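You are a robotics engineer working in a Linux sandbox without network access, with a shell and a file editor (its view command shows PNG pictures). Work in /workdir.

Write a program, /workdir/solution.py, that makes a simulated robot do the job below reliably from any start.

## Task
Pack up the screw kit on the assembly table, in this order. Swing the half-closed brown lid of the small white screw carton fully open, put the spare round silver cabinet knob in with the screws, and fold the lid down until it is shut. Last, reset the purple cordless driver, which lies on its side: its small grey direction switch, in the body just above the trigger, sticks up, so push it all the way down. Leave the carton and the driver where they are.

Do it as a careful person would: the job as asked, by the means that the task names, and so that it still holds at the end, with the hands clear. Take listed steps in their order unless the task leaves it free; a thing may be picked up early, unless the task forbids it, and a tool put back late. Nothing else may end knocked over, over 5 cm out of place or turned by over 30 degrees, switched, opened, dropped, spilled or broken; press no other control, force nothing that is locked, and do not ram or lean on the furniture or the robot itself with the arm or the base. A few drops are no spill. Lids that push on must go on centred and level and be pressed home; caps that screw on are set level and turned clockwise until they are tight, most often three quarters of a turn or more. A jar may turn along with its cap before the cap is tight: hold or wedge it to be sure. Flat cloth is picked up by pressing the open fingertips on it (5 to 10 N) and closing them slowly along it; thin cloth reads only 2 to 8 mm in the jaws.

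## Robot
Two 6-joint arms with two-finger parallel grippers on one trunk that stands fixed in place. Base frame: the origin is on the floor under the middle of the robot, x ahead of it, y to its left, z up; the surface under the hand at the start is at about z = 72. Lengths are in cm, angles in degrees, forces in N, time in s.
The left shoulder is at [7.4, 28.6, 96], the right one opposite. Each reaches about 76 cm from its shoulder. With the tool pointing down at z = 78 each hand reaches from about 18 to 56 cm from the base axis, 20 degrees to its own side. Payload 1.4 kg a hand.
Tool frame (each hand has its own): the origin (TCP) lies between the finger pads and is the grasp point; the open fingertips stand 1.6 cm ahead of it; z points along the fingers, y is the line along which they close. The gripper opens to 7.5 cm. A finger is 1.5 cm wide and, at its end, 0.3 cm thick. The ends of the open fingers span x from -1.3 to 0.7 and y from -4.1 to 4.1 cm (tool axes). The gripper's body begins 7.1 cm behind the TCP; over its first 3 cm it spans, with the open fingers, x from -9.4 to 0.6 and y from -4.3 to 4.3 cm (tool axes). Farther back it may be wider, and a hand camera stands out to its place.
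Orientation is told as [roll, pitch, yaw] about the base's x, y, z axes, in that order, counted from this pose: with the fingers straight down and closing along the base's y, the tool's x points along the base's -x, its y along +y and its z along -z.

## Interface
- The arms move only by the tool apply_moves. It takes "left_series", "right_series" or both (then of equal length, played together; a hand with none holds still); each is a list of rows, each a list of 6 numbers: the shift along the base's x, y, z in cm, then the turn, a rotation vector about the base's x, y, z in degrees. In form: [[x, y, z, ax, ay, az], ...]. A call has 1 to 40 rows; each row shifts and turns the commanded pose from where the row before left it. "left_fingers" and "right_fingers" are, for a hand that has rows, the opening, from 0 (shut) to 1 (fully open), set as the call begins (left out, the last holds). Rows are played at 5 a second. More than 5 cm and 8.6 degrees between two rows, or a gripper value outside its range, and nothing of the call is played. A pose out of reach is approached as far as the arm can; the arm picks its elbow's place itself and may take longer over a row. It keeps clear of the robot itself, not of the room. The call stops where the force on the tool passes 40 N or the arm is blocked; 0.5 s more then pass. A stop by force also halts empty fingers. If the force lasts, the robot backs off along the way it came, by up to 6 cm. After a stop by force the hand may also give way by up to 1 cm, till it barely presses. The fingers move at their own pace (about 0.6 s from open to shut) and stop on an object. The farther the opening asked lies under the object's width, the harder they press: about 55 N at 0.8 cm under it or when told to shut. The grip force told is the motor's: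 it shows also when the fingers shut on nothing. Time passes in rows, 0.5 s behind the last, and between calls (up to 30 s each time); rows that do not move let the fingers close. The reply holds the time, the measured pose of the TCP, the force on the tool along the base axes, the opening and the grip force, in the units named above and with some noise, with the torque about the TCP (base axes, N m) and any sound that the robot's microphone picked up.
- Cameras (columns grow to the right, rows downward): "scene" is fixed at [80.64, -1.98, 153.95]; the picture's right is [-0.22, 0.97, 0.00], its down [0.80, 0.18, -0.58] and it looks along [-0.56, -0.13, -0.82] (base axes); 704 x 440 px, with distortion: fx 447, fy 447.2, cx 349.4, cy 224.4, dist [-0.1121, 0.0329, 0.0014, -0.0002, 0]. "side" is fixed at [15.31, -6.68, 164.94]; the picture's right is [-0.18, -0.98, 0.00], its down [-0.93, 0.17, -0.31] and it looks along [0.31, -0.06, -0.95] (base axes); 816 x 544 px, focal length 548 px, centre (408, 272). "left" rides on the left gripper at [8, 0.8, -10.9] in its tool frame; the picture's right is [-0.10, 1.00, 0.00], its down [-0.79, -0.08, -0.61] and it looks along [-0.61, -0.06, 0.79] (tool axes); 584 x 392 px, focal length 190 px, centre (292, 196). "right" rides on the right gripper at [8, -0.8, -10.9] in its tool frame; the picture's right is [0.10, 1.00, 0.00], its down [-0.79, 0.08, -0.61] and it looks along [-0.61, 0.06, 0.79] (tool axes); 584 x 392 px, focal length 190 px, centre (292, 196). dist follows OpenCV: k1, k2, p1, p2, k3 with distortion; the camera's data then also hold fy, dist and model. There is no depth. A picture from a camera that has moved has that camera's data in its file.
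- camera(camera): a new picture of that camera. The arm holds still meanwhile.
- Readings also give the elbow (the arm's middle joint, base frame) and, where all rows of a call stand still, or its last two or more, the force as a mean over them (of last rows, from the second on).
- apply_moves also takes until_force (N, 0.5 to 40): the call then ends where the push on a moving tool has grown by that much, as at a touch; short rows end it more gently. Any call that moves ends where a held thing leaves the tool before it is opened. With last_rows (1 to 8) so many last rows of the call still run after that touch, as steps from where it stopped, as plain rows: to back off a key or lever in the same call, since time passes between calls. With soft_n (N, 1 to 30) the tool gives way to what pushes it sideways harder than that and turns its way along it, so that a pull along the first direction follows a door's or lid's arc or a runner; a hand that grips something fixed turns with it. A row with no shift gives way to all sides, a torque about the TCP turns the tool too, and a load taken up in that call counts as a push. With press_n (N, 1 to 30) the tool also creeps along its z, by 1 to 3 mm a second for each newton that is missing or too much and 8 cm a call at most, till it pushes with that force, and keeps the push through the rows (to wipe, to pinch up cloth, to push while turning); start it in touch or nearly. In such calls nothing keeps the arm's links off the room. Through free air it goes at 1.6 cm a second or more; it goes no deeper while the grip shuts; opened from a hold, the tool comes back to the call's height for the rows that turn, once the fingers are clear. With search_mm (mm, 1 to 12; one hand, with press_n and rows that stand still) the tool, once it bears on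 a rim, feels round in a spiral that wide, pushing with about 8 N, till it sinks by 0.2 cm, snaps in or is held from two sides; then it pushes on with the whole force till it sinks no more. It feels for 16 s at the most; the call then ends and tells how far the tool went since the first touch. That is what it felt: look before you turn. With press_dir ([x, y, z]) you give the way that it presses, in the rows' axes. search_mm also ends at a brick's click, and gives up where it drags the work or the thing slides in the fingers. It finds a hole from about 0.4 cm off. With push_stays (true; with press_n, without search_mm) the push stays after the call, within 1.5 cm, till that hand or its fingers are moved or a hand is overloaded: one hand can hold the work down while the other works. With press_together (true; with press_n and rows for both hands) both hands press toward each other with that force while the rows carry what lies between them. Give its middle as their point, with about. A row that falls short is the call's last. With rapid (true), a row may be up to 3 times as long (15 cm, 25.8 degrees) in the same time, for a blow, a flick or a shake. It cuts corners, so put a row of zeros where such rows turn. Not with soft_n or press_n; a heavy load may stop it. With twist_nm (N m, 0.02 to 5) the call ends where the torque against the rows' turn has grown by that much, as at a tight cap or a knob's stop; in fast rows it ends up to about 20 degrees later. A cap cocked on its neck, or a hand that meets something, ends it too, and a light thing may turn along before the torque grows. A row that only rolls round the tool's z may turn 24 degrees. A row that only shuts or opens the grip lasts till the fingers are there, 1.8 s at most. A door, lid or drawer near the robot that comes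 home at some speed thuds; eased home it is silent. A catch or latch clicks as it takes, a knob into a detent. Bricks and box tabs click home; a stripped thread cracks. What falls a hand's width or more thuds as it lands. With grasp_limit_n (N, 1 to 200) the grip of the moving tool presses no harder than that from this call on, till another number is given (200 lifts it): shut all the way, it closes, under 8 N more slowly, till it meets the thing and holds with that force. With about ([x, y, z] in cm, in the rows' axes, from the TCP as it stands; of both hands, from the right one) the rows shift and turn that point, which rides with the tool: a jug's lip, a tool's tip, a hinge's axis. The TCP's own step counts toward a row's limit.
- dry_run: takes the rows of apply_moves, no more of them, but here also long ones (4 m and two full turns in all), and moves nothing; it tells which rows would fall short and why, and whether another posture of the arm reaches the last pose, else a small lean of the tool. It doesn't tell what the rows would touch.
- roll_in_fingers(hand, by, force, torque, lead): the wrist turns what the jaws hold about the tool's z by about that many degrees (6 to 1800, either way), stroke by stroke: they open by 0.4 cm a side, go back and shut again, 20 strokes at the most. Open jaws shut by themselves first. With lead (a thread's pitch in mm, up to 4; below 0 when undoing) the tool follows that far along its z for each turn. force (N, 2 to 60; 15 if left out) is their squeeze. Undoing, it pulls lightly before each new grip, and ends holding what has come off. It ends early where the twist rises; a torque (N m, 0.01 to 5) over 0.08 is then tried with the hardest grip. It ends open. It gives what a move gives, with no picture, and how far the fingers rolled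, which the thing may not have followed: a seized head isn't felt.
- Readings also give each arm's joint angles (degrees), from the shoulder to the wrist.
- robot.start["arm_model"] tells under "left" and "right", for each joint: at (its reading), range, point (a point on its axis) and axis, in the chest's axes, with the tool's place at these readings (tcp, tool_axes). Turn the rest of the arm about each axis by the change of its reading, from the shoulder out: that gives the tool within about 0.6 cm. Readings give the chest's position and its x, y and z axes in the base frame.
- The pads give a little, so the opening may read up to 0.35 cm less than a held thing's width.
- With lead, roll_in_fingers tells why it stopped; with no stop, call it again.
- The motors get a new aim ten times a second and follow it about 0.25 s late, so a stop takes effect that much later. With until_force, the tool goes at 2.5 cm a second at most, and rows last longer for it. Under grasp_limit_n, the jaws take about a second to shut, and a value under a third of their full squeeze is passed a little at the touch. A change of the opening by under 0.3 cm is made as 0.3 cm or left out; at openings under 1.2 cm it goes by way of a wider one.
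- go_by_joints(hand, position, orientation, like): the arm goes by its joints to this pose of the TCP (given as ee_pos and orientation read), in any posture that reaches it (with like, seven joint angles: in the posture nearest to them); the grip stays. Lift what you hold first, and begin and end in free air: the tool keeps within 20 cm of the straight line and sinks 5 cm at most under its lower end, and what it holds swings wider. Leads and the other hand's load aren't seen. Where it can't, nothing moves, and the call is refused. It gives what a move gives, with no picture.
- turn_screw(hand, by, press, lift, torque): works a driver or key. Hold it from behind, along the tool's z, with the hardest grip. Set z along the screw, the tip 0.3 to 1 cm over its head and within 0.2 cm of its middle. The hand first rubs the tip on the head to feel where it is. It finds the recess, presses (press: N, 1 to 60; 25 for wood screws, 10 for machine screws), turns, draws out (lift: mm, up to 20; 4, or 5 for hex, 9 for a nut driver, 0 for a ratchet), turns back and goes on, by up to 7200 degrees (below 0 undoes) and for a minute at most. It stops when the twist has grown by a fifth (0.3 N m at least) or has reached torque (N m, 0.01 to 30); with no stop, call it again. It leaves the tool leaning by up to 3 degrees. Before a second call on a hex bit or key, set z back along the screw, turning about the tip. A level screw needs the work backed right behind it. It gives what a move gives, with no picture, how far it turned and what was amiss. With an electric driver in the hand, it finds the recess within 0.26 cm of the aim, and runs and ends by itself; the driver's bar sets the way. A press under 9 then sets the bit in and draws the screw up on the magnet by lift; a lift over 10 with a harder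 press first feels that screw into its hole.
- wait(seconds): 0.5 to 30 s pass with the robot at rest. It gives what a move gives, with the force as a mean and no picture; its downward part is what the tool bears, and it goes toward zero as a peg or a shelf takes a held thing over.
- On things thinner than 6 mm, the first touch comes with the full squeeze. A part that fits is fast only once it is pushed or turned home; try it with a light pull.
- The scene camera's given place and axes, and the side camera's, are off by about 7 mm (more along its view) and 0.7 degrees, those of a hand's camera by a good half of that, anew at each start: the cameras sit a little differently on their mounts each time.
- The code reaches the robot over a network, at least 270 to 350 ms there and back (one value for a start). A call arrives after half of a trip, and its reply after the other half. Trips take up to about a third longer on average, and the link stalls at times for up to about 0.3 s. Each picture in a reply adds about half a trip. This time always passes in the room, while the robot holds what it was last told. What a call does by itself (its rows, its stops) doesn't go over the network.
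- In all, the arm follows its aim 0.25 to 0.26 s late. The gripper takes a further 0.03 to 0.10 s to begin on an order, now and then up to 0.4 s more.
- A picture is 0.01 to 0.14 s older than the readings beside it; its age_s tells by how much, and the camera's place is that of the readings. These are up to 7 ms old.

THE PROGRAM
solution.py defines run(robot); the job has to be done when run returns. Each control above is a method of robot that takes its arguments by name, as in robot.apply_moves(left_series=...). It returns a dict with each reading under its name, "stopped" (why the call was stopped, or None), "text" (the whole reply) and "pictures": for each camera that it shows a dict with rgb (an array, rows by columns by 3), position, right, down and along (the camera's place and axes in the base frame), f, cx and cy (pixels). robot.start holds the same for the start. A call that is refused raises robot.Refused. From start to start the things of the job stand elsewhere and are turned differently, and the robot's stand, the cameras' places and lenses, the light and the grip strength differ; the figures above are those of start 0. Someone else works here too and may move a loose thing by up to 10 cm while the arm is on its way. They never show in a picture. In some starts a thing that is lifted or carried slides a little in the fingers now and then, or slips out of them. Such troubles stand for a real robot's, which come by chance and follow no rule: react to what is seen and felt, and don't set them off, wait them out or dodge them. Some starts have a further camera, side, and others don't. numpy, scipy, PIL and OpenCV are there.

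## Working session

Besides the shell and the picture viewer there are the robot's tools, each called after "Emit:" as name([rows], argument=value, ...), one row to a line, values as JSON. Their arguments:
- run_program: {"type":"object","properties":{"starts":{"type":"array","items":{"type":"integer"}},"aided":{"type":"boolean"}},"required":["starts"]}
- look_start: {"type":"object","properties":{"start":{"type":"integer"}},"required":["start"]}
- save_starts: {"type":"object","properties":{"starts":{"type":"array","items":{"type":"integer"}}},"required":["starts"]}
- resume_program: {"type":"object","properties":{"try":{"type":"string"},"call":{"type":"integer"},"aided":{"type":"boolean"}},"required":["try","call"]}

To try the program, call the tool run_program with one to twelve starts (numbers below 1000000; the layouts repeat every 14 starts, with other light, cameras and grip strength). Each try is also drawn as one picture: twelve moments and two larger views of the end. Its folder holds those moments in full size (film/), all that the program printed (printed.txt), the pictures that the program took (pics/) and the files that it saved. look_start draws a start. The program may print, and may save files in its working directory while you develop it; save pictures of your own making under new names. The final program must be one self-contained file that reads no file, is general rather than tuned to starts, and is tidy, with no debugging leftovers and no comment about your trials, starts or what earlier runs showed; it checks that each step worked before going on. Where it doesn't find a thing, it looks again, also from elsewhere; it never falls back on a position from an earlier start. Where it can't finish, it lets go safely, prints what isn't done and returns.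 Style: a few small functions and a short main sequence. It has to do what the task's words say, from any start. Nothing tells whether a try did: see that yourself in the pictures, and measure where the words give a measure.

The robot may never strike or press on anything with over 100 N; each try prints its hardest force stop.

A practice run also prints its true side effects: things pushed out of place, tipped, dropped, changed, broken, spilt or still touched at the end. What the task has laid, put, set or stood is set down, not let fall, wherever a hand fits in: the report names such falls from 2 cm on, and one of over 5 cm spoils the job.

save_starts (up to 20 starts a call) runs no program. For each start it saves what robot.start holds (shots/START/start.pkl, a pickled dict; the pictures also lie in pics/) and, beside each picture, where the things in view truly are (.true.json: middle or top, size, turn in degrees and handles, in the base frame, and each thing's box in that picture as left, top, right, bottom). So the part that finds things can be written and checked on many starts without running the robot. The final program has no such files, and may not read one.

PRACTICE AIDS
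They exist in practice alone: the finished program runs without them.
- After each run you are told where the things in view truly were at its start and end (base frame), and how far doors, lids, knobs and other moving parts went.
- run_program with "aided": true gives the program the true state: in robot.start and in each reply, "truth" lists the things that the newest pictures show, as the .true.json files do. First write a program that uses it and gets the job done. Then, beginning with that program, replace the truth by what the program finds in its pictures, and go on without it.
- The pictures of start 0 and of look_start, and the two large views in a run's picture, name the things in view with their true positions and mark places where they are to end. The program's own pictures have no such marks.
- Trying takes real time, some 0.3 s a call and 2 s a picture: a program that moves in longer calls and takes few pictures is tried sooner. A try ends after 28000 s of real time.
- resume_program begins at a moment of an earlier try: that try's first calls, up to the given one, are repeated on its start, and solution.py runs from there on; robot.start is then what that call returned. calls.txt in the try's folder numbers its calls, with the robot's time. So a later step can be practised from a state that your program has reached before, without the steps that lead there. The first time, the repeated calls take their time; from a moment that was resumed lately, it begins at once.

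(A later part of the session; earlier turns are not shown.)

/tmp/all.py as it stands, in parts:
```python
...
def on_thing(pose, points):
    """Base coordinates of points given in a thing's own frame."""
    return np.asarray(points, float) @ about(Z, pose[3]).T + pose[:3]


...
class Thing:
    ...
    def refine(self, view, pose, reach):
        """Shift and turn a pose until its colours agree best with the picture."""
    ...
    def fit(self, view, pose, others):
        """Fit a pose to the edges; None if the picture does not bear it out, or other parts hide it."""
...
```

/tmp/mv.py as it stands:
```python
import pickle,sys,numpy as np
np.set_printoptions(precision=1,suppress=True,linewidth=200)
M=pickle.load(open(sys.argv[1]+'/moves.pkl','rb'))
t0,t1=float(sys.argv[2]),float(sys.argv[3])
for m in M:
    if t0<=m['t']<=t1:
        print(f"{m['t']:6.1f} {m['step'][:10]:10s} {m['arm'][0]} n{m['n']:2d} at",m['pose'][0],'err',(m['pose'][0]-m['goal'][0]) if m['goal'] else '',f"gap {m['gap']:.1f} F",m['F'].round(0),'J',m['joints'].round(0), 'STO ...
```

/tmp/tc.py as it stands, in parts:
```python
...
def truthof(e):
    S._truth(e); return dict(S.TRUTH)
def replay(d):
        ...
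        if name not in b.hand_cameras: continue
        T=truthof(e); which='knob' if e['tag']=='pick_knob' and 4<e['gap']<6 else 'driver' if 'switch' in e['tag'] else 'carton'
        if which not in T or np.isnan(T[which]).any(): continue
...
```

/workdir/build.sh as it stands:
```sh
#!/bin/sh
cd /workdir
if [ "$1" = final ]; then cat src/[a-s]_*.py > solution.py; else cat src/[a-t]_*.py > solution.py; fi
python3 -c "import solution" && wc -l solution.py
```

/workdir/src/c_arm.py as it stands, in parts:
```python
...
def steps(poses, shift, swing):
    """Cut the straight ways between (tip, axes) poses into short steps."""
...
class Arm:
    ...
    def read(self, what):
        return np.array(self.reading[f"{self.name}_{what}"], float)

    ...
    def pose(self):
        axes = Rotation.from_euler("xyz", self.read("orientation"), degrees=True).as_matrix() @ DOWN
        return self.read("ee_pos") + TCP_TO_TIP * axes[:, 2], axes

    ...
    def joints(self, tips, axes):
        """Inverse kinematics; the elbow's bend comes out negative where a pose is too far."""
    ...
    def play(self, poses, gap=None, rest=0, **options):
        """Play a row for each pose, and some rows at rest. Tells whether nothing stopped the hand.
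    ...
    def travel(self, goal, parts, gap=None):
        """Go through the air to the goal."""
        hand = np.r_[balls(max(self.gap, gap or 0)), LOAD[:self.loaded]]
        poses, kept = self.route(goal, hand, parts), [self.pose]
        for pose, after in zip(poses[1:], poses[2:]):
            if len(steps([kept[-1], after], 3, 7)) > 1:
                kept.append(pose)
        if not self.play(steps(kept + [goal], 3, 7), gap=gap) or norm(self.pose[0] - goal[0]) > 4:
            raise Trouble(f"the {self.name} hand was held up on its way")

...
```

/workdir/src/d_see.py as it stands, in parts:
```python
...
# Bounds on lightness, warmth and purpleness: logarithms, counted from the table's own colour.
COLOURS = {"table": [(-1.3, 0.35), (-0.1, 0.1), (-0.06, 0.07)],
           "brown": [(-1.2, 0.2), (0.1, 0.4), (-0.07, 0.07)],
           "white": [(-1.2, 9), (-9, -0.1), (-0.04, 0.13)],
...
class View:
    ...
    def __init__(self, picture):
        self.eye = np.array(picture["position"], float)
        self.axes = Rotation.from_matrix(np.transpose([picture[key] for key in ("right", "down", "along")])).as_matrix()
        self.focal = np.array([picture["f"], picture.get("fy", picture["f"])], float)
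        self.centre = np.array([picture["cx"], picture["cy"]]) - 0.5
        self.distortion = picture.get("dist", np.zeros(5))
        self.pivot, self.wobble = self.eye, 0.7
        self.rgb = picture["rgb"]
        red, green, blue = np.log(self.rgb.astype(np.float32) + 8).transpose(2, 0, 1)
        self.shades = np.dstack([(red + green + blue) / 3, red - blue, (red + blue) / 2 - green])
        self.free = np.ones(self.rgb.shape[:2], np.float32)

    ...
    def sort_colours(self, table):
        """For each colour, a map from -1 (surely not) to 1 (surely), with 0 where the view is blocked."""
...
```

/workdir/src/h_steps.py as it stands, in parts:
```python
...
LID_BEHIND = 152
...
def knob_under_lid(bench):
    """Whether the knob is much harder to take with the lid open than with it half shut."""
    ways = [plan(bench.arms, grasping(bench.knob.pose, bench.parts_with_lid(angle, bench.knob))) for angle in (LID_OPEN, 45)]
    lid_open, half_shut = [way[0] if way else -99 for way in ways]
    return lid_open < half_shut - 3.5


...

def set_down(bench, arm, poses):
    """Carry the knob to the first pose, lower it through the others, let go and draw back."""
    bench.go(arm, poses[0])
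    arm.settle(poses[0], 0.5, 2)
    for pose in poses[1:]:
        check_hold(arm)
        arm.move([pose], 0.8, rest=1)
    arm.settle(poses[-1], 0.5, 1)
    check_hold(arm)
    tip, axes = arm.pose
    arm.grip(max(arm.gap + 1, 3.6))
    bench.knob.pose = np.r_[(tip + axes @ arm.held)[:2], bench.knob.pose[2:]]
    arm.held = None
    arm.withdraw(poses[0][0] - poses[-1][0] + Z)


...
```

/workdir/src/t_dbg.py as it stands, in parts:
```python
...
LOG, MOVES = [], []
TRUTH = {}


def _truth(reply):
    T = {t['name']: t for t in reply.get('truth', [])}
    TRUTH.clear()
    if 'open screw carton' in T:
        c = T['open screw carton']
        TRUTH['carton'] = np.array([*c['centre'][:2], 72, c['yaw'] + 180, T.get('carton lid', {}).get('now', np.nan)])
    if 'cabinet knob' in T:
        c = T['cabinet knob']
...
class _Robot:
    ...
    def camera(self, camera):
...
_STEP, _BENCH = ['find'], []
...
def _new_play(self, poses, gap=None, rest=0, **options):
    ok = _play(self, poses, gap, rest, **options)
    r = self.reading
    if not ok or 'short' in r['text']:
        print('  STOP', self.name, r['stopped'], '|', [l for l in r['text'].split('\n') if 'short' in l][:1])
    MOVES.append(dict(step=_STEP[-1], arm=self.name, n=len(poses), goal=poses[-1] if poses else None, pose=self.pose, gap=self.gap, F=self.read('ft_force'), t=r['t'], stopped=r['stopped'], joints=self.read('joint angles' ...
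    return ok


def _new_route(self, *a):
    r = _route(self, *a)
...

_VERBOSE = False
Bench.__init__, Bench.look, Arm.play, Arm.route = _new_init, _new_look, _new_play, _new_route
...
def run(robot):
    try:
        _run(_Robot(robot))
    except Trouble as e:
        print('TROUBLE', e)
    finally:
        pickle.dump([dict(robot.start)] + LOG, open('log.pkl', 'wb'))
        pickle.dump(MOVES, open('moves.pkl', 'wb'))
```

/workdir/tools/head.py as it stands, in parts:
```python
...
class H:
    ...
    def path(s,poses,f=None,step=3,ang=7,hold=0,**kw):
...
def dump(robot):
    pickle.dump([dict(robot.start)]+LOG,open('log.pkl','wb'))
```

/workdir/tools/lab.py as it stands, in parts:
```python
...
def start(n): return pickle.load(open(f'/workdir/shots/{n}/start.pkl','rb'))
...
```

```bash
cd /workdir && cat > /tmp/d4.py <<'E'
import sys; sys.path.insert(0,'/tmp')
from tc import *
L=pickle.load(open('runs/014_start9/log.pkl','rb')); e=L[14]; T=truthof(e)['carton']; p=e['pictures']['left']
px=(np.array([(367,215),(518,78),(592,272),(418,347)],float)+[200,0])/2
W=S.on_thing(T,[(5,6,7.66),(5,-6,7.66),(-5,-6,7.66),(-5,6,7.66)]); print(W)
K=np.array([[190,0,292],[0,190,196],[0,0,1.]])
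for r in range(4):
  for fl in (1,-1):
    ok,rv,tv=cv2.solvePnP(np.roll(W[::fl],r,0).copy(),px,K,None); Rm=cv2.Rodrigues(rv)[0]; c=-Rm.T@tv[:,0]
    err=np.abs(cv2.projectPoints(np.roll(W[::fl],r,0).copy(),rv,tv,K,None)[0][:,0]-px).max()
    if c[2]>80: print(c,Rm[2],Rm[0],round(err,1))
print(p['position'],p['along'],p['right'])
M=pickle.load(open('runs/014_start9/moves.pkl','rb'))
for m in M:
    if 218<m['t']<222: print(m['pose'][0]+m['pose'][1]@S.CAMERA,m['pose'][1].T,m['goal'][1].T)
E
python3 /tmp/d4.py
```

```text
[[63.56 -2.63 79.66]
 [51.65 -4.09 79.66]
 [50.44  5.83 79.66]
 [62.35  7.29 79.66]]
[ 44.67   5.77 101.26] [ 0.72  0.14 -0.68] [-0.69  0.3  -0.66] 0.6
[43.64 -5.92 98.15] [ 0.22  0.6  -0.77] [-0.12 -0.76 -0.63] 7.2
[ 69.33  -2.57 101.26] [-0.72 -0.14 -0.68] [ 0.69 -0.3  -0.66] 0.6
[70.36  9.12 98.15] [-0.22 -0.6  -0.77] [ 0.12  0.76 -0.63] 7.2
[40.6   6.02 97.79] [ 0.66  0.16 -0.74] [-0.74  0.34 -0.59]
[ 52.9   -5.94 100.87] [[-0.23 -0.93  0.27]
 [-0.95  0.16 -0.26]
 [ 0.2  -0.32 -0.93]] [[-0.23 -0.93  0.27]
 [-0.95  0.16 -0.26]
 [ 0.2  -0.32 -0.93]]
[41.48  5.84 98.69] [[-0.45 -0.86  0.24]
 [-0.77  0.25 -0.58]
 [ 0.44 -0.45 -0.78]] [[-0.47 -0.85  0.24]
 [-0.76  0.24 -0.61]
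 [ 0.46 -0.47 -0.75]]
```

```bash
cd /workdir && python3 - <<'E'
s=open('src/c_arm.py').read()
s=s.replace("""            if len(steps([kept[-1], after], 3, 7)) > 1:
                kept.append(pose)
        if not self.play(steps(kept + [goal], 3, 7), gap=gap) or""","""            if len(steps([kept[-1], after], 3, 7)) > 1 or np.abs(self.joints(*after) - self.joints(*kept[-1])).max() > 7:
                kept.append(pose)
        if not self.play(steps(kept + [goal], 3, 7), gap, rest=2) or""")
open('src/c_arm.py','w').write(s)
s=open('src/d_see.py').read()
s=s.replace('''"table": [(-1.3, 0.35)''','''"table": [(-1.3, 0.7)''').replace('''"brown": [(-1.2, 0.2)''','''"brown": [(-1.2, 0.5)''')
s=s.replace("""        self.shades = np.dstack(""","""        burnt_out = self.rgb[..., 0] > 250
        red = np.where(burnt_out, np.maximum(red, blue + 1.4 * (green - blue)), red)
        self.shades = np.dstack(""")
open('src/d_see.py','w').write(s)
s=open('src/h_steps.py').read()
s=s.replace("    return lid_open < half_shut - 3.5\n","    return lid_open < half_shut - (8 if bench.carton.pose[4] > LID_BEHIND else 3.5)\n")
open('src/h_steps.py','w').write(s)
E
./build.sh; cat > /tmp/tc2.py <<'E'
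import sys; sys.path.insert(0,'/tmp')
from tc import *
out=[]
for d in sorted(glob.glob(sys.argv[1])):
    for i,e,name,b,v in replay(d):
        T=truthof(e); v.sort_colours(b.table_colours[name]); b.carton.lid_known=True
        if name in b.hand_cameras: W=['knob' if e['tag'] in('pick_knob','set_down') and 3<e['gap']<6 else 'driver' if 'switch' in e['tag'] else 'carton']
        else: W=['carton','driver']+(['knob'] if i<3 else [])
        for which in W:
            if which not in T or np.isnan(T[which]).any(): continue
            th=getattr(b,which); th.last=(0,0,0); th.pose=T[which].copy()
            th.fit(v,th.refine(v,T[which],2.0),S.FURNITURE); out.append(th.last)
            if th.last[1]<0.6 or th.last[2]<0.65: print(d[5:],i,name,which,np.array(th.last))
out=np.array(out); print(len(out),out.mean(0))
E
python3 /tmp/tc2.py 'runs/01[346]_*'; cat /tmp/ev.py
```

```text
1373 solution.py
013_start11 1 scene knob [1.   0.55 0.  ]
013_start11 8 left carton [0.98 0.53 0.78]
013_start9 9 left knob [1.   0.8  0.64]
013_start9 10 left knob [1.   0.77 0.62]
013_start9 11 left carton [0.08 0.18 0.  ]
014_start9 5 left carton [0.08 0.18 0.  ]
014_start9 14 left carton [1.   0.31 0.36]
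016_start100 1 scene carton [1.   0.49 0.91]
016_start101 14 left carton [1.   0.6  0.93]
016_start102 8 scene carton [1.   0.59 0.86]
016_start102 10 left carton [0. 0. 0.]
016_start98 6 right carton [0.95 0.57 0.86]
185 [0.93 0.77 0.84]
import sys;sys.path.insert(0,'/workdir/tools')
from lab import *
from collections import defaultdict
R=defaultdict(list)
def do(label,v,T):
    for th in things():
        if th.name not in T:continue
        t=time.time();res=[th.fit(v,g,.3*th.size) for g in th.guesses(v)]
        res.sort(key=lambda r:-r[2]-r[4]*r[3]);got=False
        for k,(p,v2,sc,sh,sup) in enumerate(res):
            d=p-T[th.name];d[3]=(d[3]+180)%360-180
            good=norm(d[:2])<4 and (th.name=='knob' or abs(d[3])<10)
            R[th.name,good].append((sc,sh,sup,label,k,d));got|=good and k==0
        if not got:print('miss',label,th.name,[(round(r[2],2),round(r[3],2),round(r[4],2)) for r in res])
for n in range(20):
    T=truth(n);T.setdefault('driver',np.array([{1:67.2}.get(n%14,62.2),{7:-21,13:-21}.get(n%14,-16),72,-18,.8]))
    for cam in ('scene','side'):
        v=View(start(n)['pictures'][cam]);v.sort_colours(v.table_colour());do(f'{n}{cam}',v,T)
for k in sorted(R):
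    r=sorted(R[k],key=lambda r:(r[0]+r[2]*r[1])*(1 if k[1] else -1))
    print(k,len(r),'median',np.median([x[:3] for x in r],0))
    for x in r[:5]:print('    ',np.array(x[:3]),*x[3:])
```

```bash
cd /workdir && python3 - <<'E'
s=open('src/t_dbg.py').read()
s=s.replace("TRUTH = {}\n","""TRUTH = {}
_print, _LINES = print, []


def print(*a):
    line = ' '.join(map(str, a))
    _LINES.append(line)
    if any(k in line for k in ('rouble', 'TROUBLE', 'NOT SEEN', 'STOP', 'ROUTE', 'done', 'aside', 'pressed')):
        _print(line)
""",1)
s=s.replace("        pickle.dump(MOVES,","        open('debug.txt', 'w').write('\\n'.join(_LINES))\n        pickle.dump(MOVES,")
open('src/t_dbg.py','w').write(s)
E
./build.sh
```

```text
1382 solution.py
```

Emit:
run_program(starts=[104,105,106,108,110,111], aided=true)

```text
start 104: the program ran to its end; ended at 221 s after 77 calls; force stops 0; side effects: none; picture: runs/017_start104/film.png
truly, at the start (base frame, cm): carton lid middle [41.9, 11.8, 83.1], turned to 39.8 degrees (shut 0.0, open 170.0); cabinet knob middle [63.7, -2.5, 73.3], turned -17.0 degrees; open screw carton middle [41.6, 12.5, 75.7], turned -65.0 degrees; cordless driver direction switch middle [62.2, -16.0, 75.5], slid to 0.8 (shut 0.0, open 0.8); carcass screw middle [39.3, 12.5, 72.8], turned -59.0 degrees; carcass screw middle [42.3, 11.4, 72.8], turned -67.0 degrees; carcass screw middle [43.1, 14.2, 72.8], turned -63.0 degrees; carcass screw middle [44.9, 15.6, 72.8], turned -58.0 degrees; battery pack middle [59.0, -29.7, 75.7], turned -18.0 degrees; cordless driver middle [63.5, -19.2, 75.2], turned -18.0 degrees; cordless driver trigger middle [64.4, -18.3, 75.1], slid to -0.0 (shut 0.0, open 0.8)
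truly, at the end (base frame, cm): carton lid middle [41.4, 12.5, 79.6], turned to -0.0 degrees (shut 0.0, open 170.0); cabinet knob middle [40.6, 11.7, 74.1], turned -7.0 degrees; open screw carton middle [41.6, 12.1, 75.7], turned -64.0 degrees; cordless driver direction switch middle [62.2, -16.0, 74.7], slid to -0.0 (shut 0.0, open 0.8)
truly, parts that move: carton lid turns from 0 (shut) to 170 (open) degrees: 39.8 at the start, -0 to 170 on the way, -0 at the end; cordless driver direction switch slides from 0 (shut) to 8 (open) mm: 8 at the start, -0 to 8 on the way, -0 at the end; cordless driver trigger slides from 0 (shut) to 8 (open) mm: -0 at the start, -0 to -0 on the way, -0 at the end; cordless driver chuck turns from 0 (shut) to 360 (open) degrees: -0 at the start, -0 to -0 on the way, -0 at the end; battery release button turns from 0 (shut) to 10 (open) degrees: -0 at the start, -0 to -0 on the way, -0 at the end
   pressed [ 0.27  0.2  -0.08] [ 1.  0. 13.]
All done.

start 105: the program ran to its end; ended at 228 s after 78 calls; force stops 0; side effects: none; picture: runs/017_start105/film.png
truly, at the start (base frame, cm): carton lid middle [42.7, -10.4, 83.1], turned to 39.8 degrees (shut 0.0, open 170.0); cabinet knob middle [55.2, -8.5, 73.3], turned 69.0 degrees; open screw carton middle [43.1, -9.7, 75.7], turned -119.0 degrees; cordless driver direction switch middle [62.2, -21.0, 75.5], slid to 0.8 (shut 0.0, open 0.8); carcass screw middle [42.6, -11.0, 72.8], turned -121.0 degrees; carcass screw middle [38.8, -8.4, 72.8], turned -112.0 degrees; carcass screw middle [41.7, -7.8, 72.8], turned -113.0 degrees; carcass screw middle [45.3, -9.9, 72.8], turned -117.0 degrees; battery pack middle [59.0, -34.8, 75.7], turned -18.0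 degrees; cordless driver middle [63.4, -24.2, 75.2], turned -18.0 degrees; cordless driver trigger middle [64.4, -23.4, 75.1], slid to -0.0 (shut 0.0, open 0.8); battery release button middle [64.5, -36.8, 75.7], turned to -0.0 degrees (shut 0.0, open 10.0)
truly, at the end (base frame, cm): carton lid middle [43.5, -9.4, 79.6], turned to -0.0 degrees (shut 0.0, open 170.0); cabinet knob middle [44.1, -11.7, 74.1], turned 98.0 degrees; open screw carton middle [43.2, -9.8, 75.7], turned -124.0 degrees; cordless driver direction switch middle [62.2, -21.1, 74.7], slid to -0.0 (shut 0.0, open 0.8)
truly, parts that move: carton lid turns from 0 (shut) to 170 (open) degrees: 39.8 at the start, -0 to 170 on the way, -0 at the end; cordless driver direction switch slides from 0 (shut) to 8 (open) mm: 8 at the start, -0 to 8 on the way, -0 at the end; cordless driver trigger slides from 0 (shut) to 8 (open) mm: -0 at the start, -0 to -0 on the way, -0 at the end; battery release button turns from 0 (shut) to 10 (open) degrees: -0 at the start, -0 to -0 on the way, -0 at the end; cordless driver chuck turns from 0 (shut) to 360 (open) degrees: -0 at the start, -0 to -0 on the way, -0 at the end
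   pressed [-0.07  0.06 -0.16] [ 2. -0. 12.]
All done.

start 106: the program ran to its end; ended at 250 s after 87 calls; force stops 0; side effects: none; picture: runs/017_start106/film.png
truly, at the start (base frame, cm): carton lid middle [37.4, -3.4, 83.1], turned to 39.8 degrees (shut 0.0, open 170.0); cabinet knob middle [60.7, -2.7, 73.3], turned 149.0 degrees; open screw carton middle [37.7, -4.1, 75.7], turned 114.0 degrees; cordless driver direction switch middle [62.2, -16.0, 75.5], slid to 0.8 (shut 0.0, open 0.8); carcass screw middle [34.3, -7.1, 72.8], turned 121.0 degrees; carcass screw middle [36.2, -5.7, 72.8], turned 116.0 degrees; carcass screw middle [37.0, -2.9, 72.8], turned 112.0 degrees; carcass screw middle [41.3, -1.5, 72.8], turned 121.0 degrees; battery pack middle [59.0, -29.7, 75.7], turned -18.0 degrees; cordless driver middle [63.5, -19.2, 75.2], turned -18.0 degrees; cordless driver trigger middle [64.4, -18.3, 75.1], slid to -0.0 (shut 0.0, open 0.8)
truly, at the end (base frame, cm): carton lid middle [38.0, -3.6, 79.6], turned to -0.0 degrees (shut 0.0, open 170.0); cabinet knob middle [37.6, -4.3, 73.7], turned 91.0 degrees; open screw carton middle [37.8, -3.2, 75.7], turned 120.0 degrees; cordless driver direction switch middle [62.2, -16.0, 74.7], slid to -0.0 (shut 0.0, open 0.8)
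truly, parts that move: carton lid turns from 0 (shut) to 170 (open) degrees: 39.8 at the start, -0 to 170 on the way, -0 at the end; cordless driver direction switch slides from 0 (shut) to 8 (open) mm: 8 at the start, -0 to 8 on the way, -0 at the end; cordless driver trigger slides from 0 (shut) to 8 (open) mm: -0 at the start, -0 to -0 on the way, -0 at the end; battery release button turns from 0 (shut) to 10 (open) degrees: -0 at the start, -0 to -0 on the way, -0 at the end; cordless driver chuck turns from 0 (shut) to 360 (open) degrees: -0 at the start, -0 to -0 on the way, -0 at the end
   pressed [-0.04 -0.09 -0.26] [ 2.  0. 12.]
All done.

start 108: the program ran to its end; ended at 227 s after 79 calls; force stops 0; side effects: none; picture: runs/017_start108/film.png
truly, at the start (base frame, cm): carton lid middle [42.3, -6.7, 83.1], turned to 39.8 degrees (shut 0.0, open 170.0); cabinet knob middle [59.6, 13.3, 73.3], turned -138.0 degrees; open screw carton middle [43.1, -6.9, 75.7], turned 168.0 degrees; cordless driver direction switch middle [62.2, -16.0, 75.5], slid to 0.8 (shut 0.0, open 0.8); carcass screw middle [41.8, -6.8, 72.8], turned 166.0 degrees; carcass screw middle [43.2, -2.4, 72.8], turned 175.0 degrees; battery pack middle [59.0, -29.7, 75.7], turned -18.0 degrees; cordless driver middle [63.5, -19.2, 75.2], turned -18.0 degrees; cordless driver trigger middle [64.4, -18.3, 75.1], slid to -0.0 (shut 0.0, open 0.8)
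truly, at the end (base frame, cm): carton lid middle [41.8, -6.4, 79.6], turned to -0.0 degrees (shut 0.0, open 170.0); cabinet knob middle [42.7, -5.9, 74.1], turned 130.0 degrees; open screw carton middle [41.3, -6.3, 75.7], turned 167.0 degrees; cordless driver direction switch middle [62.2, -16.0, 74.7], slid to -0.0 (shut 0.0, open 0.8)
truly, parts that move: carton lid turns from 0 (shut) to 170 (open) degrees: 39.8 at the start, -0 to 170 on the way, -0 at the end; cordless driver direction switch slides from 0 (shut) to 8 (open) mm: 8 at the start, -0 to 8 on the way, -0 at the end; cordless driver trigger slides from 0 (shut) to 8 (open) mm: -0 at the start, -0 to -0 on the way, -0 at the end; battery release button turns from 0 (shut) to 10 (open) degrees: -0 at the start, -0 to -0 on the way, -0 at the end; cordless driver chuck turns from 0 (shut) to 360 (open) degrees: -0 at the start, -0 to -0 on the way, -0 at the end
  #1 scene carton NOT SEEN []
  STOP left stopped in row 2 (left hand): the held thing left the tool; the commanded pose is now the measured one | []
   pressed [ 0.49  0.4  -0.07] [ 1. -0. 11.]
All done.

start 110: the program ran to its end; ended at 222 s after 82 calls; force stops 0; side effects: none; picture: runs/017_start110/film.png
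truly, at the start (base frame, cm): carton lid middle [38.0, 5.3, 83.1], turned to 39.8 degrees (shut 0.0, open 170.0); cabinet knob middle [59.6, 10.5, 73.3], turned 102.0 degrees; open screw carton middle [37.5, 5.9, 75.7], turned -47.0 degrees; carcass screw middle [38.4, 7.9, 72.8], turned -45.0 degrees; carcass screw middle [35.3, 5.2, 72.8], turned -42.0 degrees; carcass screw middle [39.7, 9.8, 72.8], turned -41.0 degrees; carcass screw middle [38.5, 5.0, 72.8], turned -49.0 degrees; carcass screw middle [34.9, 2.3, 72.8], turned -40.0 degrees
truly, at the end (base frame, cm): carton lid middle [36.9, 6.7, 79.6], turned to -0.0 degrees (shut 0.0, open 170.0); cabinet knob middle [35.0, 4.3, 74.1], turned 77.0 degrees; open screw carton middle [37.2, 6.3, 75.7], turned -49.0 degrees; cordless driver direction switch middle [62.2, -16.1, 74.7], slid to -0.0 (shut 0.0, open 0.8)
truly, parts that move: carton lid turns from 0 (shut) to 170 (open) degrees: 39.8 at the start, -0 to 170 on the way, -0 at the end; cordless driver trigger slides from 0 (shut) to 8 (open) mm: -0 at the start, -0 to -0 on the way, -0 at the end; cordless driver chuck turns from 0 (shut) to 360 (open) degrees: -0 at the start, -0 to -0 on the way, -0 at the end; battery release button turns from 0 (shut) to 10 (open) degrees: -0 at the start, -0 to -0 on the way, -0 at the end; cordless driver direction switch slides from 0 (shut) to 8 (open) mm: 8 at the start, -0 to 8 on the way, -0 at the end
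   pressed [0.07 0.09 0.07] [ 0. -0. 12.]
All done.

start 111: the program ran to its end; ended at 209 s after 78 calls; force stops 0; side effects: none; picture: runs/017_start111/film.png
truly, at the start (base frame, cm): carton lid middle [35.6, 1.6, 83.1], turned to 39.8 degrees (shut 0.0, open 170.0); cabinet knob middle [58.8, 6.2, 73.3], turned -127.0 degrees; open screw carton middle [35.1, 1.0, 75.7], turned 53.0 degrees; cordless driver direction switch middle [62.2, -21.0, 75.5], slid to 0.8 (shut 0.0, open 0.8); carcass screw middle [30.9, 2.5, 72.8], turned 59.0 degrees; carcass screw middle [32.9, 1.6, 72.8], turned 55.0 degrees; carcass screw middle [35.8, 2.2, 72.8], turned 51.0 degrees; carcass screw middle [36.2, -1.0, 72.8], turned 59.0 degrees; carcass screw middle [39.1, -0.9, 72.8], turned 60.0 degrees
truly, at the end (base frame, cm): carton lid middle [35.1, 1.6, 79.6], turned to -0.0 degrees (shut 0.0, open 170.0); cabinet knob middle [35.6, 0.9, 74.0], turned -157.0 degrees; open screw carton middle [35.4, 2.0, 75.7], turned 51.0 degrees; cordless driver direction switch middle [62.2, -21.1, 74.7], slid to -0.0 (shut 0.0, open 0.8)
truly, parts that move: carton lid turns from 0 (shut) to 170 (open) degrees: 39.8 at the start, -0 to 170 on the way, -0 at the end; cordless driver direction switch slides from 0 (shut) to 8 (open) mm: 8 at the start, -0 to 8 on the way, -0 at the end; cordless driver trigger slides from 0 (shut) to 8 (open) mm: -0 at the start, -0 to -0 on the way, -0 at the end; cordless driver chuck turns from 0 (shut) to 360 (open) degrees: -0 at the start, -0 to -0 on the way, -0 at the end; battery release button turns from 0 (shut) to 10 (open) degrees: -0 at the start, -0 to -0 on the way, -0 at the end
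   pressed [ 0.06  0.02 -0.32] [ 2.  0. 12.]
All done.
```

```bash
cd /workdir && cat runs/017_start108/debug.txt | cut -c1-150 | head -30; python3 /tmp/mv.py runs/017_start108 50 125
```

```text
  #1 scene carton NOT SEEN []
  #1 scene driver [ 63.1 -16.4  72.4 341.7   0.8] c0.87 e0.93 err [ 0.9 -0.4  0.4 -0.3 -0. ]
  #1 scene knob [60.2 12.9 72.   4.  -0. ] c0.82 e0.84 err [ 0.6 -0.4  0.   4.  -0. ]
  #2 side carton [ 42.4  -6.7  72.5 347.8  39.2] c0.89 e0.98 err [-0.7  0.2  0.5 -0.2 -0.6]
sweep_lid 11.0
  #3 right carton [ 42.4  -6.4  72.  348.5  39.2] c0.87 e0.95 err [-0.7  0.5 -0.   0.5 -0.6]
  #4 right carton [ 41.3  -6.1  72.1 346.3 168.1] c0.52 e0.96 err [-0.1  0.5  0.1  1.3 -1.6]
pack_knob 41.8
pick_knob 41.8
  #5 left carton [ 40.6  -8.2  71.7 345.9 170. ] c0.64 e0.84 err [-0.8 -1.6 -0.3  0.9  0.3]
  #6 left knob [59.9 13.1 72.   4.2 -0. ] c0.82 e0.57 err [ 0.3 -0.2  0.   4.2 -0. ]
  STOP left stopped in row 2 (left hand): the held thing left the tool; the commanded pose is now the measured one | []
  #7 left carton [ 41.   -7.8  72.3 345.6 170. ] c0.87 e0.86 err [-0.4 -1.2  0.3  0.6  0.3]
set_down 79.0
knob_packed 92.5
  #8 left carton [ 41.4  -7.4  72.6 346.  170. ] c0.52 e0.80 err [ 0.  -0.8  0.6  1.   0.2]
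   contents 1.5231546211727818
raise_lid 96.7
  #9 right carton [ 41.5  -6.7  71.8 346.8 170. ] c0.66 e0.93 err [ 0.1 -0.1 -0.2  1.8  0.2]
  #10 right carton [ 41.3  -6.5  71.5 347.9 130.4] c0.80 e0.97 err [-0.  -0.2 -0.5  0.9 -0.1]
sweep_lid 135.0
  #11 left carton [ 40.5  -7.3  72.2 346.9 130.4] c0.69 e0.91 err [-0.8 -1.   0.2 -0.1 -0.1]
  #12 left carton [ 40.9  -7.2  72.5 347.1  -1.5] c0.85 e0.86 err [-0.4 -0.9  0.5  0.1 -1.5]
reset_switch 172.1
  #13 right driver [ 62.  -15.7  71.4 342.8   0.8] c0.86 e0.90 err [-0.2  0.3 -0.6  0.8  0. ]
switch_height 188.6
  #14 right driver [ 62.1 -15.8  71.3 343.2   0.8] c0.90 e0.81 err [-0.1  0.2 -0.7  1.2  0. ]
   height 0.6000000000000001 [0.75 0.77 0.86 0.9  0.92 0.93 0.94 0.93] true 0.8
   pressed [ 0.49  0.4  -0.07] [ 1. -0. 11.]
switch_height 215.9
  56.8 pick_knob  l n34 at [33.4 -5.6 92.6] err [-0.2  0.   0.1] gap 7.5 F [-2.  4. -2.] J [ 51.  34.   0.  69.  73. 100. 102.] 
  61.8 pick_knob  l n14 at [60.3 13.9 78.7] err [ 0.2 -0.2  0.4] gap 5.2 F [-9.  1.  0.] J [  6.  71.   0.  40.  63.  69. 107.] 
  64.3 pick_knob  l n 3 at [60.1 13.5 76.4] err [0.3 0.1 0.3] gap 5.2 F [ 6.  1. -0.] J [  6.  72.   0.  44.  58.  68. 108.] 
  65.7 pick_knob  l n 1 at [59.6 13.5 75.5] err [-0.3  0.2 -0.6] gap 5.2 F [-15.   2.   2.] J [  6.  72.   0.  45.  57.  68. 108.] 
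  66.8 pick_knob  l n 1 at [59.7 13.4 75.4] err [-0.1  0.1 -0.6] gap 5.2 F [-4.  1. -1.] J [  6.  72.   0.  45.  57.  68. 108.] 
  68.3 pick_knob  l n 2 at [60.3 12.2 74.5] err [ 0.3 -0.2  0.8] gap 5.2 F [4. 0. 0.] J [  8.  74.   0.  43.  55.  68. 109.] 
  69.5 pick_knob  l n 1 at [59.9 12.3 73.9] err [-0.  -0.1  0.1] gap 5.2 F [-0.  1.  1.] J [  7.  75.   0.  44.  55.  68. 110.] 
  71.7 pick_knob  l n 0 at [60.1 12.2 74.2] err  gap 1.6 F [-3.  1.  0.] J [  7.  75.   0.  43.  55.  68. 109.] STOP
  73.9 pick_knob  l n 7 at [59.5 14.  78.5] err [-0.2 -0.2 -0.9] gap 1.6 F [ 5. -2. -3.] J [  6.  69.   0.  45.  61.  68. 108.] 
  79.0 pack_knob  l n17 at [39.3 -8.7 85.2] err [0.3 0.2 1.2] gap 1.6 F [ 1. -1.  1.] J [46. 59.  0. 42. 68. 89. 38.] 
  81.6 set_down   l n 1 at [39.5 -8.3 84.6] err [-0.   0.1 -0.1] gap 1.6 F [-3.  2.  1.] J [46. 59.  0. 43. 68. 90. 38.] 
  83.8 set_down   l n 6 at [39.5 -8.6 80.6] err [ 0.  -0.2  0.4] gap 1.6 F [-0.  0.  1.] J [46. 60.  0. 51. 59. 90. 39.] 
  85.8 set_down   l n 5 at [39.5 -8.6 76.8] err [ 0.  -0.1  0.1] gap 1.6 F [-1. -0.  2.] J [46. 62.  0. 55. 53. 90. 39.] 
  87.4 set_down   l n 3 at [39.4 -8.4 75.3] err [-0.1 -0.   0.1] gap 1.6 F [-2.  1.  2.] J [46. 63.  0. 56. 51. 90. 39.] 
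  89.4 set_down   l n 0 at [39.4 -8.4 75.1] err  gap 3.6 F [-1.  1.  1.] J [46. 63.  0. 57. 50. 90. 39.] 
  92.5 set_down   l n11 at [39.2 -8.3 84.6] err [-0.2  0.1 -0.9] gap 3.6 F [-4.  3. -3.] J [46. 60.  0. 41. 70. 90. 38.] 
  96.7 knob_packe l n13 at [39.5 -2.4 91.8] err [ 0.2 -0.1 -0.3] gap 7.5 F [ 3. -2. -1.] J [ 31.  45.   0.  59.  79.  70. 100.] 
 105.6 raise_lid  l n33 at [10.6 54.8 98.8] err [0.2 0.2 0.6] gap 7.5 F [2. 2. 1.] J [-80.  -8.   0. 106.  68.  89.   0.] 
 112.5 raise_lid  r n27 at [ 36.  -10.   92.9] err [-0.3 -0.2  0. ] gap 7.5 F [-4. -3. -1.] J [ 32.  19.   0.  90.  63.  79. -35.] 
 116.4 raise_lid  r n 8 at [27.9 -5.2 85.3] err [0.7 0.  0.4] gap 3.5 F [ 1. -0.  2.] J [ 35.   2.   0. 135.  14.  58. -30.] 
 117.8 raise_lid  r n 3 at [26.9 -4.  83.4] err [-0.4  0.1 -0.1] gap 3.5 F [ 0. -1.  0.] J [ 38.   6.   0. 136.   9.  59. -27.] 
 119.2 raise_lid  r n 2 at [27.3 -2.8 82.1] err [-0.   0.1 -0.1] gap 3.5 F [-2. -3.  1.] J [ 40.  10.   0. 136.   4.  60. -25.] 
 123.0 raise_lid  r n 0 at [27.4 -2.7 82.2] err  gap 0.0 F [-1.  0.  1.] J [ 40.  10.   0. 136.   4.  61. -25.] 
```

View /workdir/runs/017_start108/film.png

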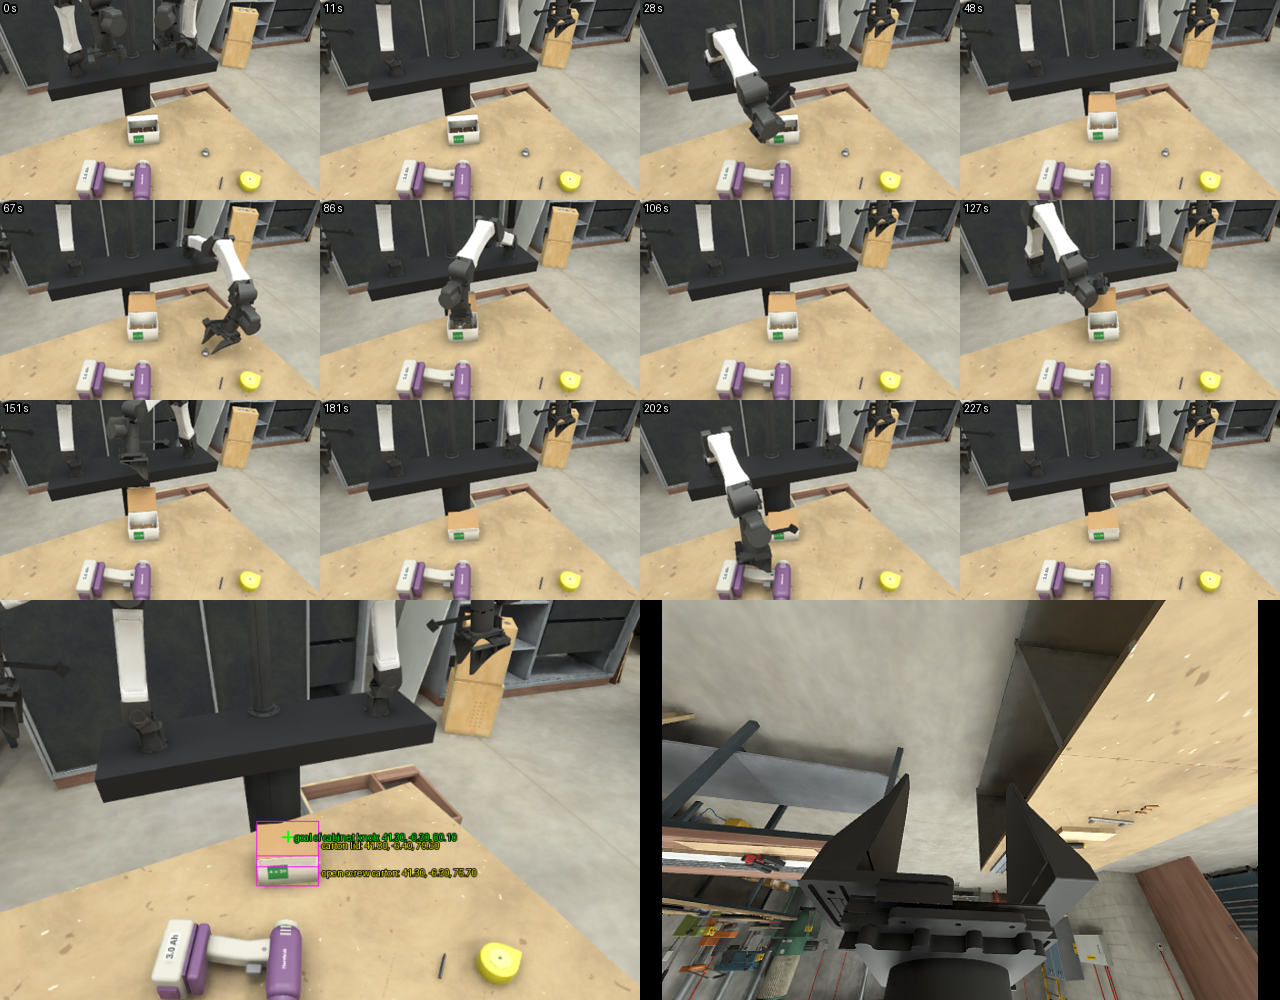

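```bash
cd /workdir && python3 - <<'E'
s=open('src/t_dbg.py').read()
s=s.replace("""    return ok


def _new_route""","""    if _TRACE and _STEP[-1] in _TRACE and self.pose[0][2] < 92:
        q = self.robot._r.camera(camera=_TRACE_CAM if _TRACE_CAM in self.robot.start['pictures'] else 'scene')
        T = {t['name']: t for t in q.get('truth', [])}
        c = T.get('open screw carton')
        MOVES[-1]['truth'] = c and (c['centre'], c['yaw'], c['tilt'], T.get('carton lid', {}).get('now'))
    return ok


def _new_route""")
s=s.replace("_VERBOSE = False","_TRACE, _TRACE_CAM = ('sweep_lid', 'raise_lid'), 'scene'")
open('src/t_dbg.py','w').write(s)
s=open('/tmp/mv.py').read()
s=s.replace("'J',m['joints'].round(0), ","m.get('truth') or '', ").replace("if t0<=m['t']<=t1:","if t0<=m['t']<=t1 and (len(sys.argv)<5 or 'truth' in m):")
open('/tmp/mv.py','w').write(s)
E
./build.sh
```

```text
1387 solution.py
```

Emit:
run_program(starts=[108,106], aided=true)

```text
start 108: the program ran to its end; ended at 242 s after 105 calls; force stops 0; side effects: none; picture: runs/018_start108/film.png
truly, at the start (base frame, cm): carton lid middle [42.3, -6.7, 83.1], turned to 39.8 degrees (shut 0.0, open 170.0); cabinet knob middle [59.6, 13.3, 73.3], turned -138.0 degrees; open screw carton middle [43.1, -6.9, 75.7], turned 168.0 degrees; cordless driver direction switch middle [62.2, -16.0, 75.5], slid to 0.8 (shut 0.0, open 0.8); carcass screw middle [41.8, -6.8, 72.8], turned 166.0 degrees; carcass screw middle [43.2, -2.4, 72.8], turned 175.0 degrees; battery pack middle [59.0, -29.7, 75.7], turned -18.0 degrees; cordless driver middle [63.5, -19.2, 75.2], turned -18.0 degrees; cordless driver trigger middle [64.4, -18.3, 75.1], slid to -0.0 (shut 0.0, open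 0.8)
truly, at the end (base frame, cm): carton lid middle [41.5, -6.2, 79.6], turned to -0.0 degrees (shut 0.0, open 170.0); cabinet knob middle [41.2, -7.9, 74.1], turned 112.0 degrees; open screw carton middle [41.0, -6.1, 75.7], turned 167.0 degrees; cordless driver direction switch middle [62.2, -16.0, 74.7], slid to -0.0 (shut 0.0, open 0.8)
truly, parts that move: carton lid turns from 0 (shut) to 170 (open) degrees: 39.8 at the start, -0 to 170 on the way, -0 at the end; cordless driver direction switch slides from 0 (shut) to 8 (open) mm: 8 at the start, -0 to 8 on the way, -0 at the end; cordless driver trigger slides from 0 (shut) to 8 (open) mm: -0 at the start, -0 to -0 on the way, -0 at the end; battery release button turns from 0 (shut) to 10 (open) degrees: -0 at the start, -0 to -0 on the way, -0 at the end; cordless driver chuck turns from 0 (shut) to 360 (open) degrees: -0 at the start, -0 to -0 on the way, -0 at the end
  #1 scene carton NOT SEEN []
   pressed [ 0.25  0.26 -0.26] [-1. -1. 12.]
All done.

start 106: the program ran to its end; ended at 263 s after 112 calls; force stops 0; side effects: none; picture: runs/018_start106/film.png
truly, at the start (base frame, cm): carton lid middle [37.4, -3.4, 83.1], turned to 39.8 degrees (shut 0.0, open 170.0); cabinet knob middle [60.7, -2.7, 73.3], turned 149.0 degrees; open screw carton middle [37.7, -4.1, 75.7], turned 114.0 degrees; cordless driver direction switch middle [62.2, -16.0, 75.5], slid to 0.8 (shut 0.0, open 0.8); carcass screw middle [34.3, -7.1, 72.8], turned 121.0 degrees; carcass screw middle [36.2, -5.7, 72.8], turned 116.0 degrees; carcass screw middle [37.0, -2.9, 72.8], turned 112.0 degrees; carcass screw middle [41.3, -1.5, 72.8], turned 121.0 degrees; battery pack middle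 [59.0, -29.7, 75.7], turned -18.0 degrees; cordless driver middle [63.5, -19.2, 75.2], turned -18.0 degrees; cordless driver trigger middle [64.4, -18.3, 75.1], slid to -0.0 (shut 0.0, open 0.8)
truly, at the end (base frame, cm): carton lid middle [38.1, -3.5, 79.6], turned to -0.0 degrees (shut 0.0, open 170.0); cabinet knob middle [34.8, -1.7, 73.7], turned 104.0 degrees; open screw carton middle [37.8, -3.1, 75.7], turned 123.0 degrees; cordless driver direction switch middle [62.2, -16.0, 74.7], slid to -0.0 (shut 0.0, open 0.8)
truly, parts that move: carton lid turns from 0 (shut) to 170 (open) degrees: 39.8 at the start, -0 to 170 on the way, -0 at the end; cordless driver direction switch slides from 0 (shut) to 8 (open) mm: 8 at the start, -0 to 8 on the way, -0 at the end; cordless driver trigger slides from 0 (shut) to 8 (open) mm: -0 at the start, -0 to -0 on the way, -0 at the end; battery release button turns from 0 (shut) to 10 (open) degrees: -0 at the start, -0 to -0 on the way, -0 at the end; cordless driver chuck turns from 0 (shut) to 360 (open) degrees: -0 at the start, -0 to -0 on the way, -0 at the end
  #5 right knob NOT SEEN [1.   0.19 0.43]
   pressed [-0.09  0.03 -0.24] [-0. -0. 13.]
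All done.
```

```bash
cd /workdir && for d in runs/018_*; do echo $d; python3 /tmp/mv.py $d 0 300 t | cut -c8-; done
```

```text
runs/018_start106
sweep_lid  r n 6 at [ 40.2 -10.8  84.5] err [-0.1  0.2  0. ] gap 0.0 F [-5.  1. -0.] ([37.7, -4.1, 75.7], 114.0, 0, 39.8) 
sweep_lid  r n 2 at [ 40.5 -10.4  82.8] err [ 0.5 -0.   0.3] gap 0.0 F [-1. -0.  2.] ([37.7, -4.1, 75.7], 114.0, 0, 39.8) 
sweep_lid  r n 1 at [ 40.  -10.4  82.4] err [-0.1 -0.  -0.1] gap 0.0 F [-2. -1.  1.] ([37.7, -4.1, 75.7], 114.0, 0, 39.8) 
sweep_lid  r n24 at [32.1  7.7 82.8] err [-0.2 -0.1 -0. ] gap 0.0 F [-3. -4.  1.] ([37.4, -3.4, 75.7], 114.0, 0, 158.7) 
sweep_lid  r n 3 at [32.7  8.2 82.1] err [0.3 0.4 0.4] gap 0.0 F [-0. -1.  1.] ([37.4, -3.4, 75.7], 114.0, 0, 164.8) 
sweep_lid  r n 5 at [32.5  8.4 80.8] err [0.1 0.5 0.6] gap 0.0 F [-1. -0.  3.] ([37.2, -3.1, 76.1], 114.0, 5, 170.0) 
sweep_lid  r n 6 at [32.   7.1 84.6] err [-0.8 -0.6 -2. ] gap 0.0 F [ 1.  2. -2.] ([37.7, -3.3, 75.7], 121.0, 0, 170.0) 
sweep_lid  r n 3 at [33.   7.6 86.5] err [ 0.2 -0.1 -0.2] gap 0.0 F [-0.  0. -2.] ([37.7, -3.3, 75.7], 121.0, 0, 170.0) 
sweep_lid  r n 7 at [32.7 -6.4 90.8] err [0.3 0.2 0.7] gap 7.5 F [4. 2. 1.] ([37.7, -3.3, 75.7], 121.0, 0, 170.0) 
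raise_lid  r n 5 at [30.6  8.6 86.4] err [ 0.2 -0.1  0.7] gap 3.5 F [-4. -6. -1.] ([37.7, -3.3, 75.7], 121.0, 0, 170.0) 
raise_lid  r n 3 at [30.2  9.  84. ] err [ 0.  -0.   0.1] gap 3.5 F [1. 0. 1.] ([37.7, -3.3, 75.7], 121.0, 0, 170.0) 
raise_lid  r n 2 at [30.3  9.4 82.3] err [0.2 0.1 0.1] gap 3.5 F [-2. -3.  2.] ([37.7, -3.3, 75.7], 121.0, 0, 170.0) 
raise_lid  r n 0 at [30.1  9.5 82.2] err  gap 0.0 F [-2. -3.  0.] ([37.9, -3.2, 75.8], 122.0, 0, 170.0) 
raise_lid  r n15 at [32.6  4.8 89.4] err [-0.1  0.2  0.6] gap 0.0 F [-1.  1.  3.] ([37.8, -3.1, 76.0], 123.0, 2, 122.0) 
raise_lid  r n 0 at [32.6  4.8 89.2] err  gap 3.0 F [-2.  0.  2.] ([37.8, -3.1, 75.7], 123.0, 0, 122.1) 
raise_lid  r n 5 at [33.8  2.1 91.4] err [-0.4 -0.  -0.6] gap 3.0 F [-5. -1.  0.] ([37.8, -3.1, 75.7], 123.0, 0, 122.1) 
sweep_lid  l n40 at [29.7 10.6 87.3] err [ 0.  -0.3 -0.1] gap 0.0 F [ 1. -3. -0.] ([37.8, -3.1, 75.7], 123.0, 0, 122.1) 
sweep_lid  l n 2 at [30.1 10.3 85.8] err [ 0.  -0.1  0.4] gap 0.0 F [-1. -0.  1.] ([37.8, -3.1, 75.7], 123.0, 0, 122.1) 
sweep_lid  l n24 at [39.  -5.3 81.1] err [-0.2  0.4 -0.1] gap 0.0 F [-5.  6.  2.] ([37.8, -3.1, 75.7], 123.0, 0, 12.4) 
sweep_lid  l n 2 at [39.4 -5.9 80.3] err [ 0.2 -0.2  0.3] gap 0.0 F [-1.  2.  1.] ([37.8, -3.1, 75.7], 123.0, 0, 5.7) 
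sweep_lid  l n 5 at [39.5 -6.1 79.5] err [ 0.3 -0.4  0.9] gap 0.0 F [ 0. -1.  6.] ([37.9, -3.1, 75.8], 123.0, 1, -0.0) 
sweep_lid  l n 6 at [38.7 -5.  83.3] err [-0.4  0.7 -2.2] gap 0.0 F [ 1. -0. -2.] ([37.8, -3.1, 75.7], 123.0, 0, -0.0) 
sweep_lid  l n 3 at [39.1 -5.8 85.4] err [-0. -0. -0.] gap 0.0 F [-0.  1. -2.] ([37.8, -3.1, 75.7], 123.0, 0, -0.0) 
sweep_lid  l n 7 at [34.6  3.4 88.9] err [ 0.1 -0.3  0.7] gap 7.5 F [ 2. -3.  0.] ([37.8, -3.1, 75.7], 123.0, 0, -0.0) 
runs/018_start108
sweep_lid  r n 8 at [50.1 -8.1 84.8] err [ 0.3 -0.1  0.3] gap 0.0 F [ 1. -0.  0.] ([43.1, -6.9, 75.7], 168.0, 0, 39.8) 
sweep_lid  r n 3 at [49.3 -7.7 82.3] err [-0.1 -0.2 -0.3] gap 0.0 F [1. 0. 0.] ([43.1, -6.9, 75.7], 168.0, 0, 39.8) 
sweep_lid  r n24 at [30.  -3.5 82.5] err [-0.   0.  -0.6] gap 0.0 F [ 6.  1. -1.] ([41.3, -6.6, 75.7], 166.0, 0, 157.2) 
sweep_lid  r n 2 at [30.  -3.5 82. ] err [-0.1  0.1  0.1] gap 0.0 F [3. 0. 0.] ([41.3, -6.6, 75.7], 166.0, 0, 161.1) 
sweep_lid  r n 5 at [30.2 -3.4 81. ] err [0.1 0.2 0.6] gap 0.0 F [-0. -1.  1.] ([41.3, -6.6, 75.7], 166.0, 0, 168.9) 
sweep_lid  r n 6 at [30.1 -4.1 85.9] err [-0.5 -0.2 -1. ] gap 0.0 F [-0.  0. -2.] ([41.3, -6.6, 75.7], 166.0, 0, 169.4) 
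sweep_lid  r n 2 at [30.5 -4.  87. ] err [-0.1 -0.   0.1] gap 0.0 F [-1. -1. -2.] ([41.3, -6.6, 75.7], 166.0, 0, 169.4) 
sweep_lid  r n 7 at [ 42.5 -16.6  87.3] err [ 0.4 -0.   0.6] gap 7.5 F [-5.  0.  1.] ([41.3, -6.6, 75.7], 166.0, 0, 169.4) 
raise_lid  r n 8 at [27.5 -5.  84.9] err [ 0.4  0.3 -0. ] gap 3.5 F [0. 0. 2.] ([41.3, -6.6, 75.7], 166.0, 0, 169.5) 
raise_lid  r n 2 at [27.  -4.  83.8] err [-0.   0.2  0.2] gap 3.5 F [ 3. -1.  2.] ([41.3, -6.6, 75.7], 166.0, 0, 169.5) 
raise_lid  r n 2 at [26.9 -3.  82.2] err [-0.2 -0.1 -0.1] gap 3.5 F [0. 0. 0.] ([41.3, -6.6, 75.7], 166.0, 0, 169.5) 
raise_lid  r n 0 at [26.9 -3.1 82.1] err  gap 0.0 F [-1. -1.  1.] ([40.9, -6.4, 75.8], 166.0, 0, 170.0) 
raise_lid  r n15 at [31.1 -4.  88.4] err [-0.3 -0.   0.3] gap 0.0 F [-8.  0.  2.] ([41.0, -6.1, 75.8], 167.0, 0, 129.2) 
raise_lid  r n 0 at [31.  -4.  88.4] err  gap 3.0 F [-3.  0. -0.] ([41.0, -6.1, 75.7], 167.0, 0, 129.3) 
raise_lid  r n 5 at [32.7 -6.5 90.9] err [ 0.1  0.2 -0.2] gap 3.0 F [-5.  0. -1.] ([41.0, -6.1, 75.7], 167.0, 0, 129.3) 
sweep_lid  l n 6 at [24.3 -3.5 86.5] err [ 0.  -0.3 -0. ] gap 1.5 F [0. 1. 0.] ([41.0, -6.1, 75.7], 167.0, 0, 129.3) 
sweep_lid  l n 2 at [24.5 -3.4 84.9] err [-0.3 -0.2  0.3] gap 0.0 F [ 0. -0.  2.] ([41.0, -6.1, 75.7], 167.0, 0, 129.3) 
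sweep_lid  l n24 at [43.7 -7.8 81.9] err [ 0.1  0.3 -0.1] gap 0.0 F [-8. 12.  0.] ([41.0, -6.1, 75.7], 167.0, 0, 11.7) 
sweep_lid  l n 2 at [43.8 -8.3 80.8] err [ 0.3 -0.2  0. ] gap 0.0 F [ 0. -1.  1.] ([41.0, -6.1, 75.7], 167.0, 0, 2.8) 
sweep_lid  l n 4 at [43.8 -8.3 80.3] err [ 0.3 -0.2  1. ] gap 0.0 F [ 4. -8.  6.] ([41.1, -6.1, 75.7], 167.0, 0, -0.0) 
sweep_lid  l n 6 at [42.9 -7.6 83.8] err [-0.3  0.6 -2.3] gap 0.0 F [ 0. -3. -2.] ([41.0, -6.1, 75.7], 167.0, 0, -0.0) 
sweep_lid  l n 3 at [43.2 -8.2 86.1] err [ 0.  -0.  -0.1] gap 0.0 F [-0.  1. -2.] ([41.0, -6.1, 75.7], 167.0, 0, -0.0) 
sweep_lid  l n 7 at [36.6 -3.1 90.3] err [ 0.1 -0.3  0.5] gap 7.5 F [ 1. -4.  0.] ([41.0, -6.1, 75.7], 167.0, 0, -0.0) 
```

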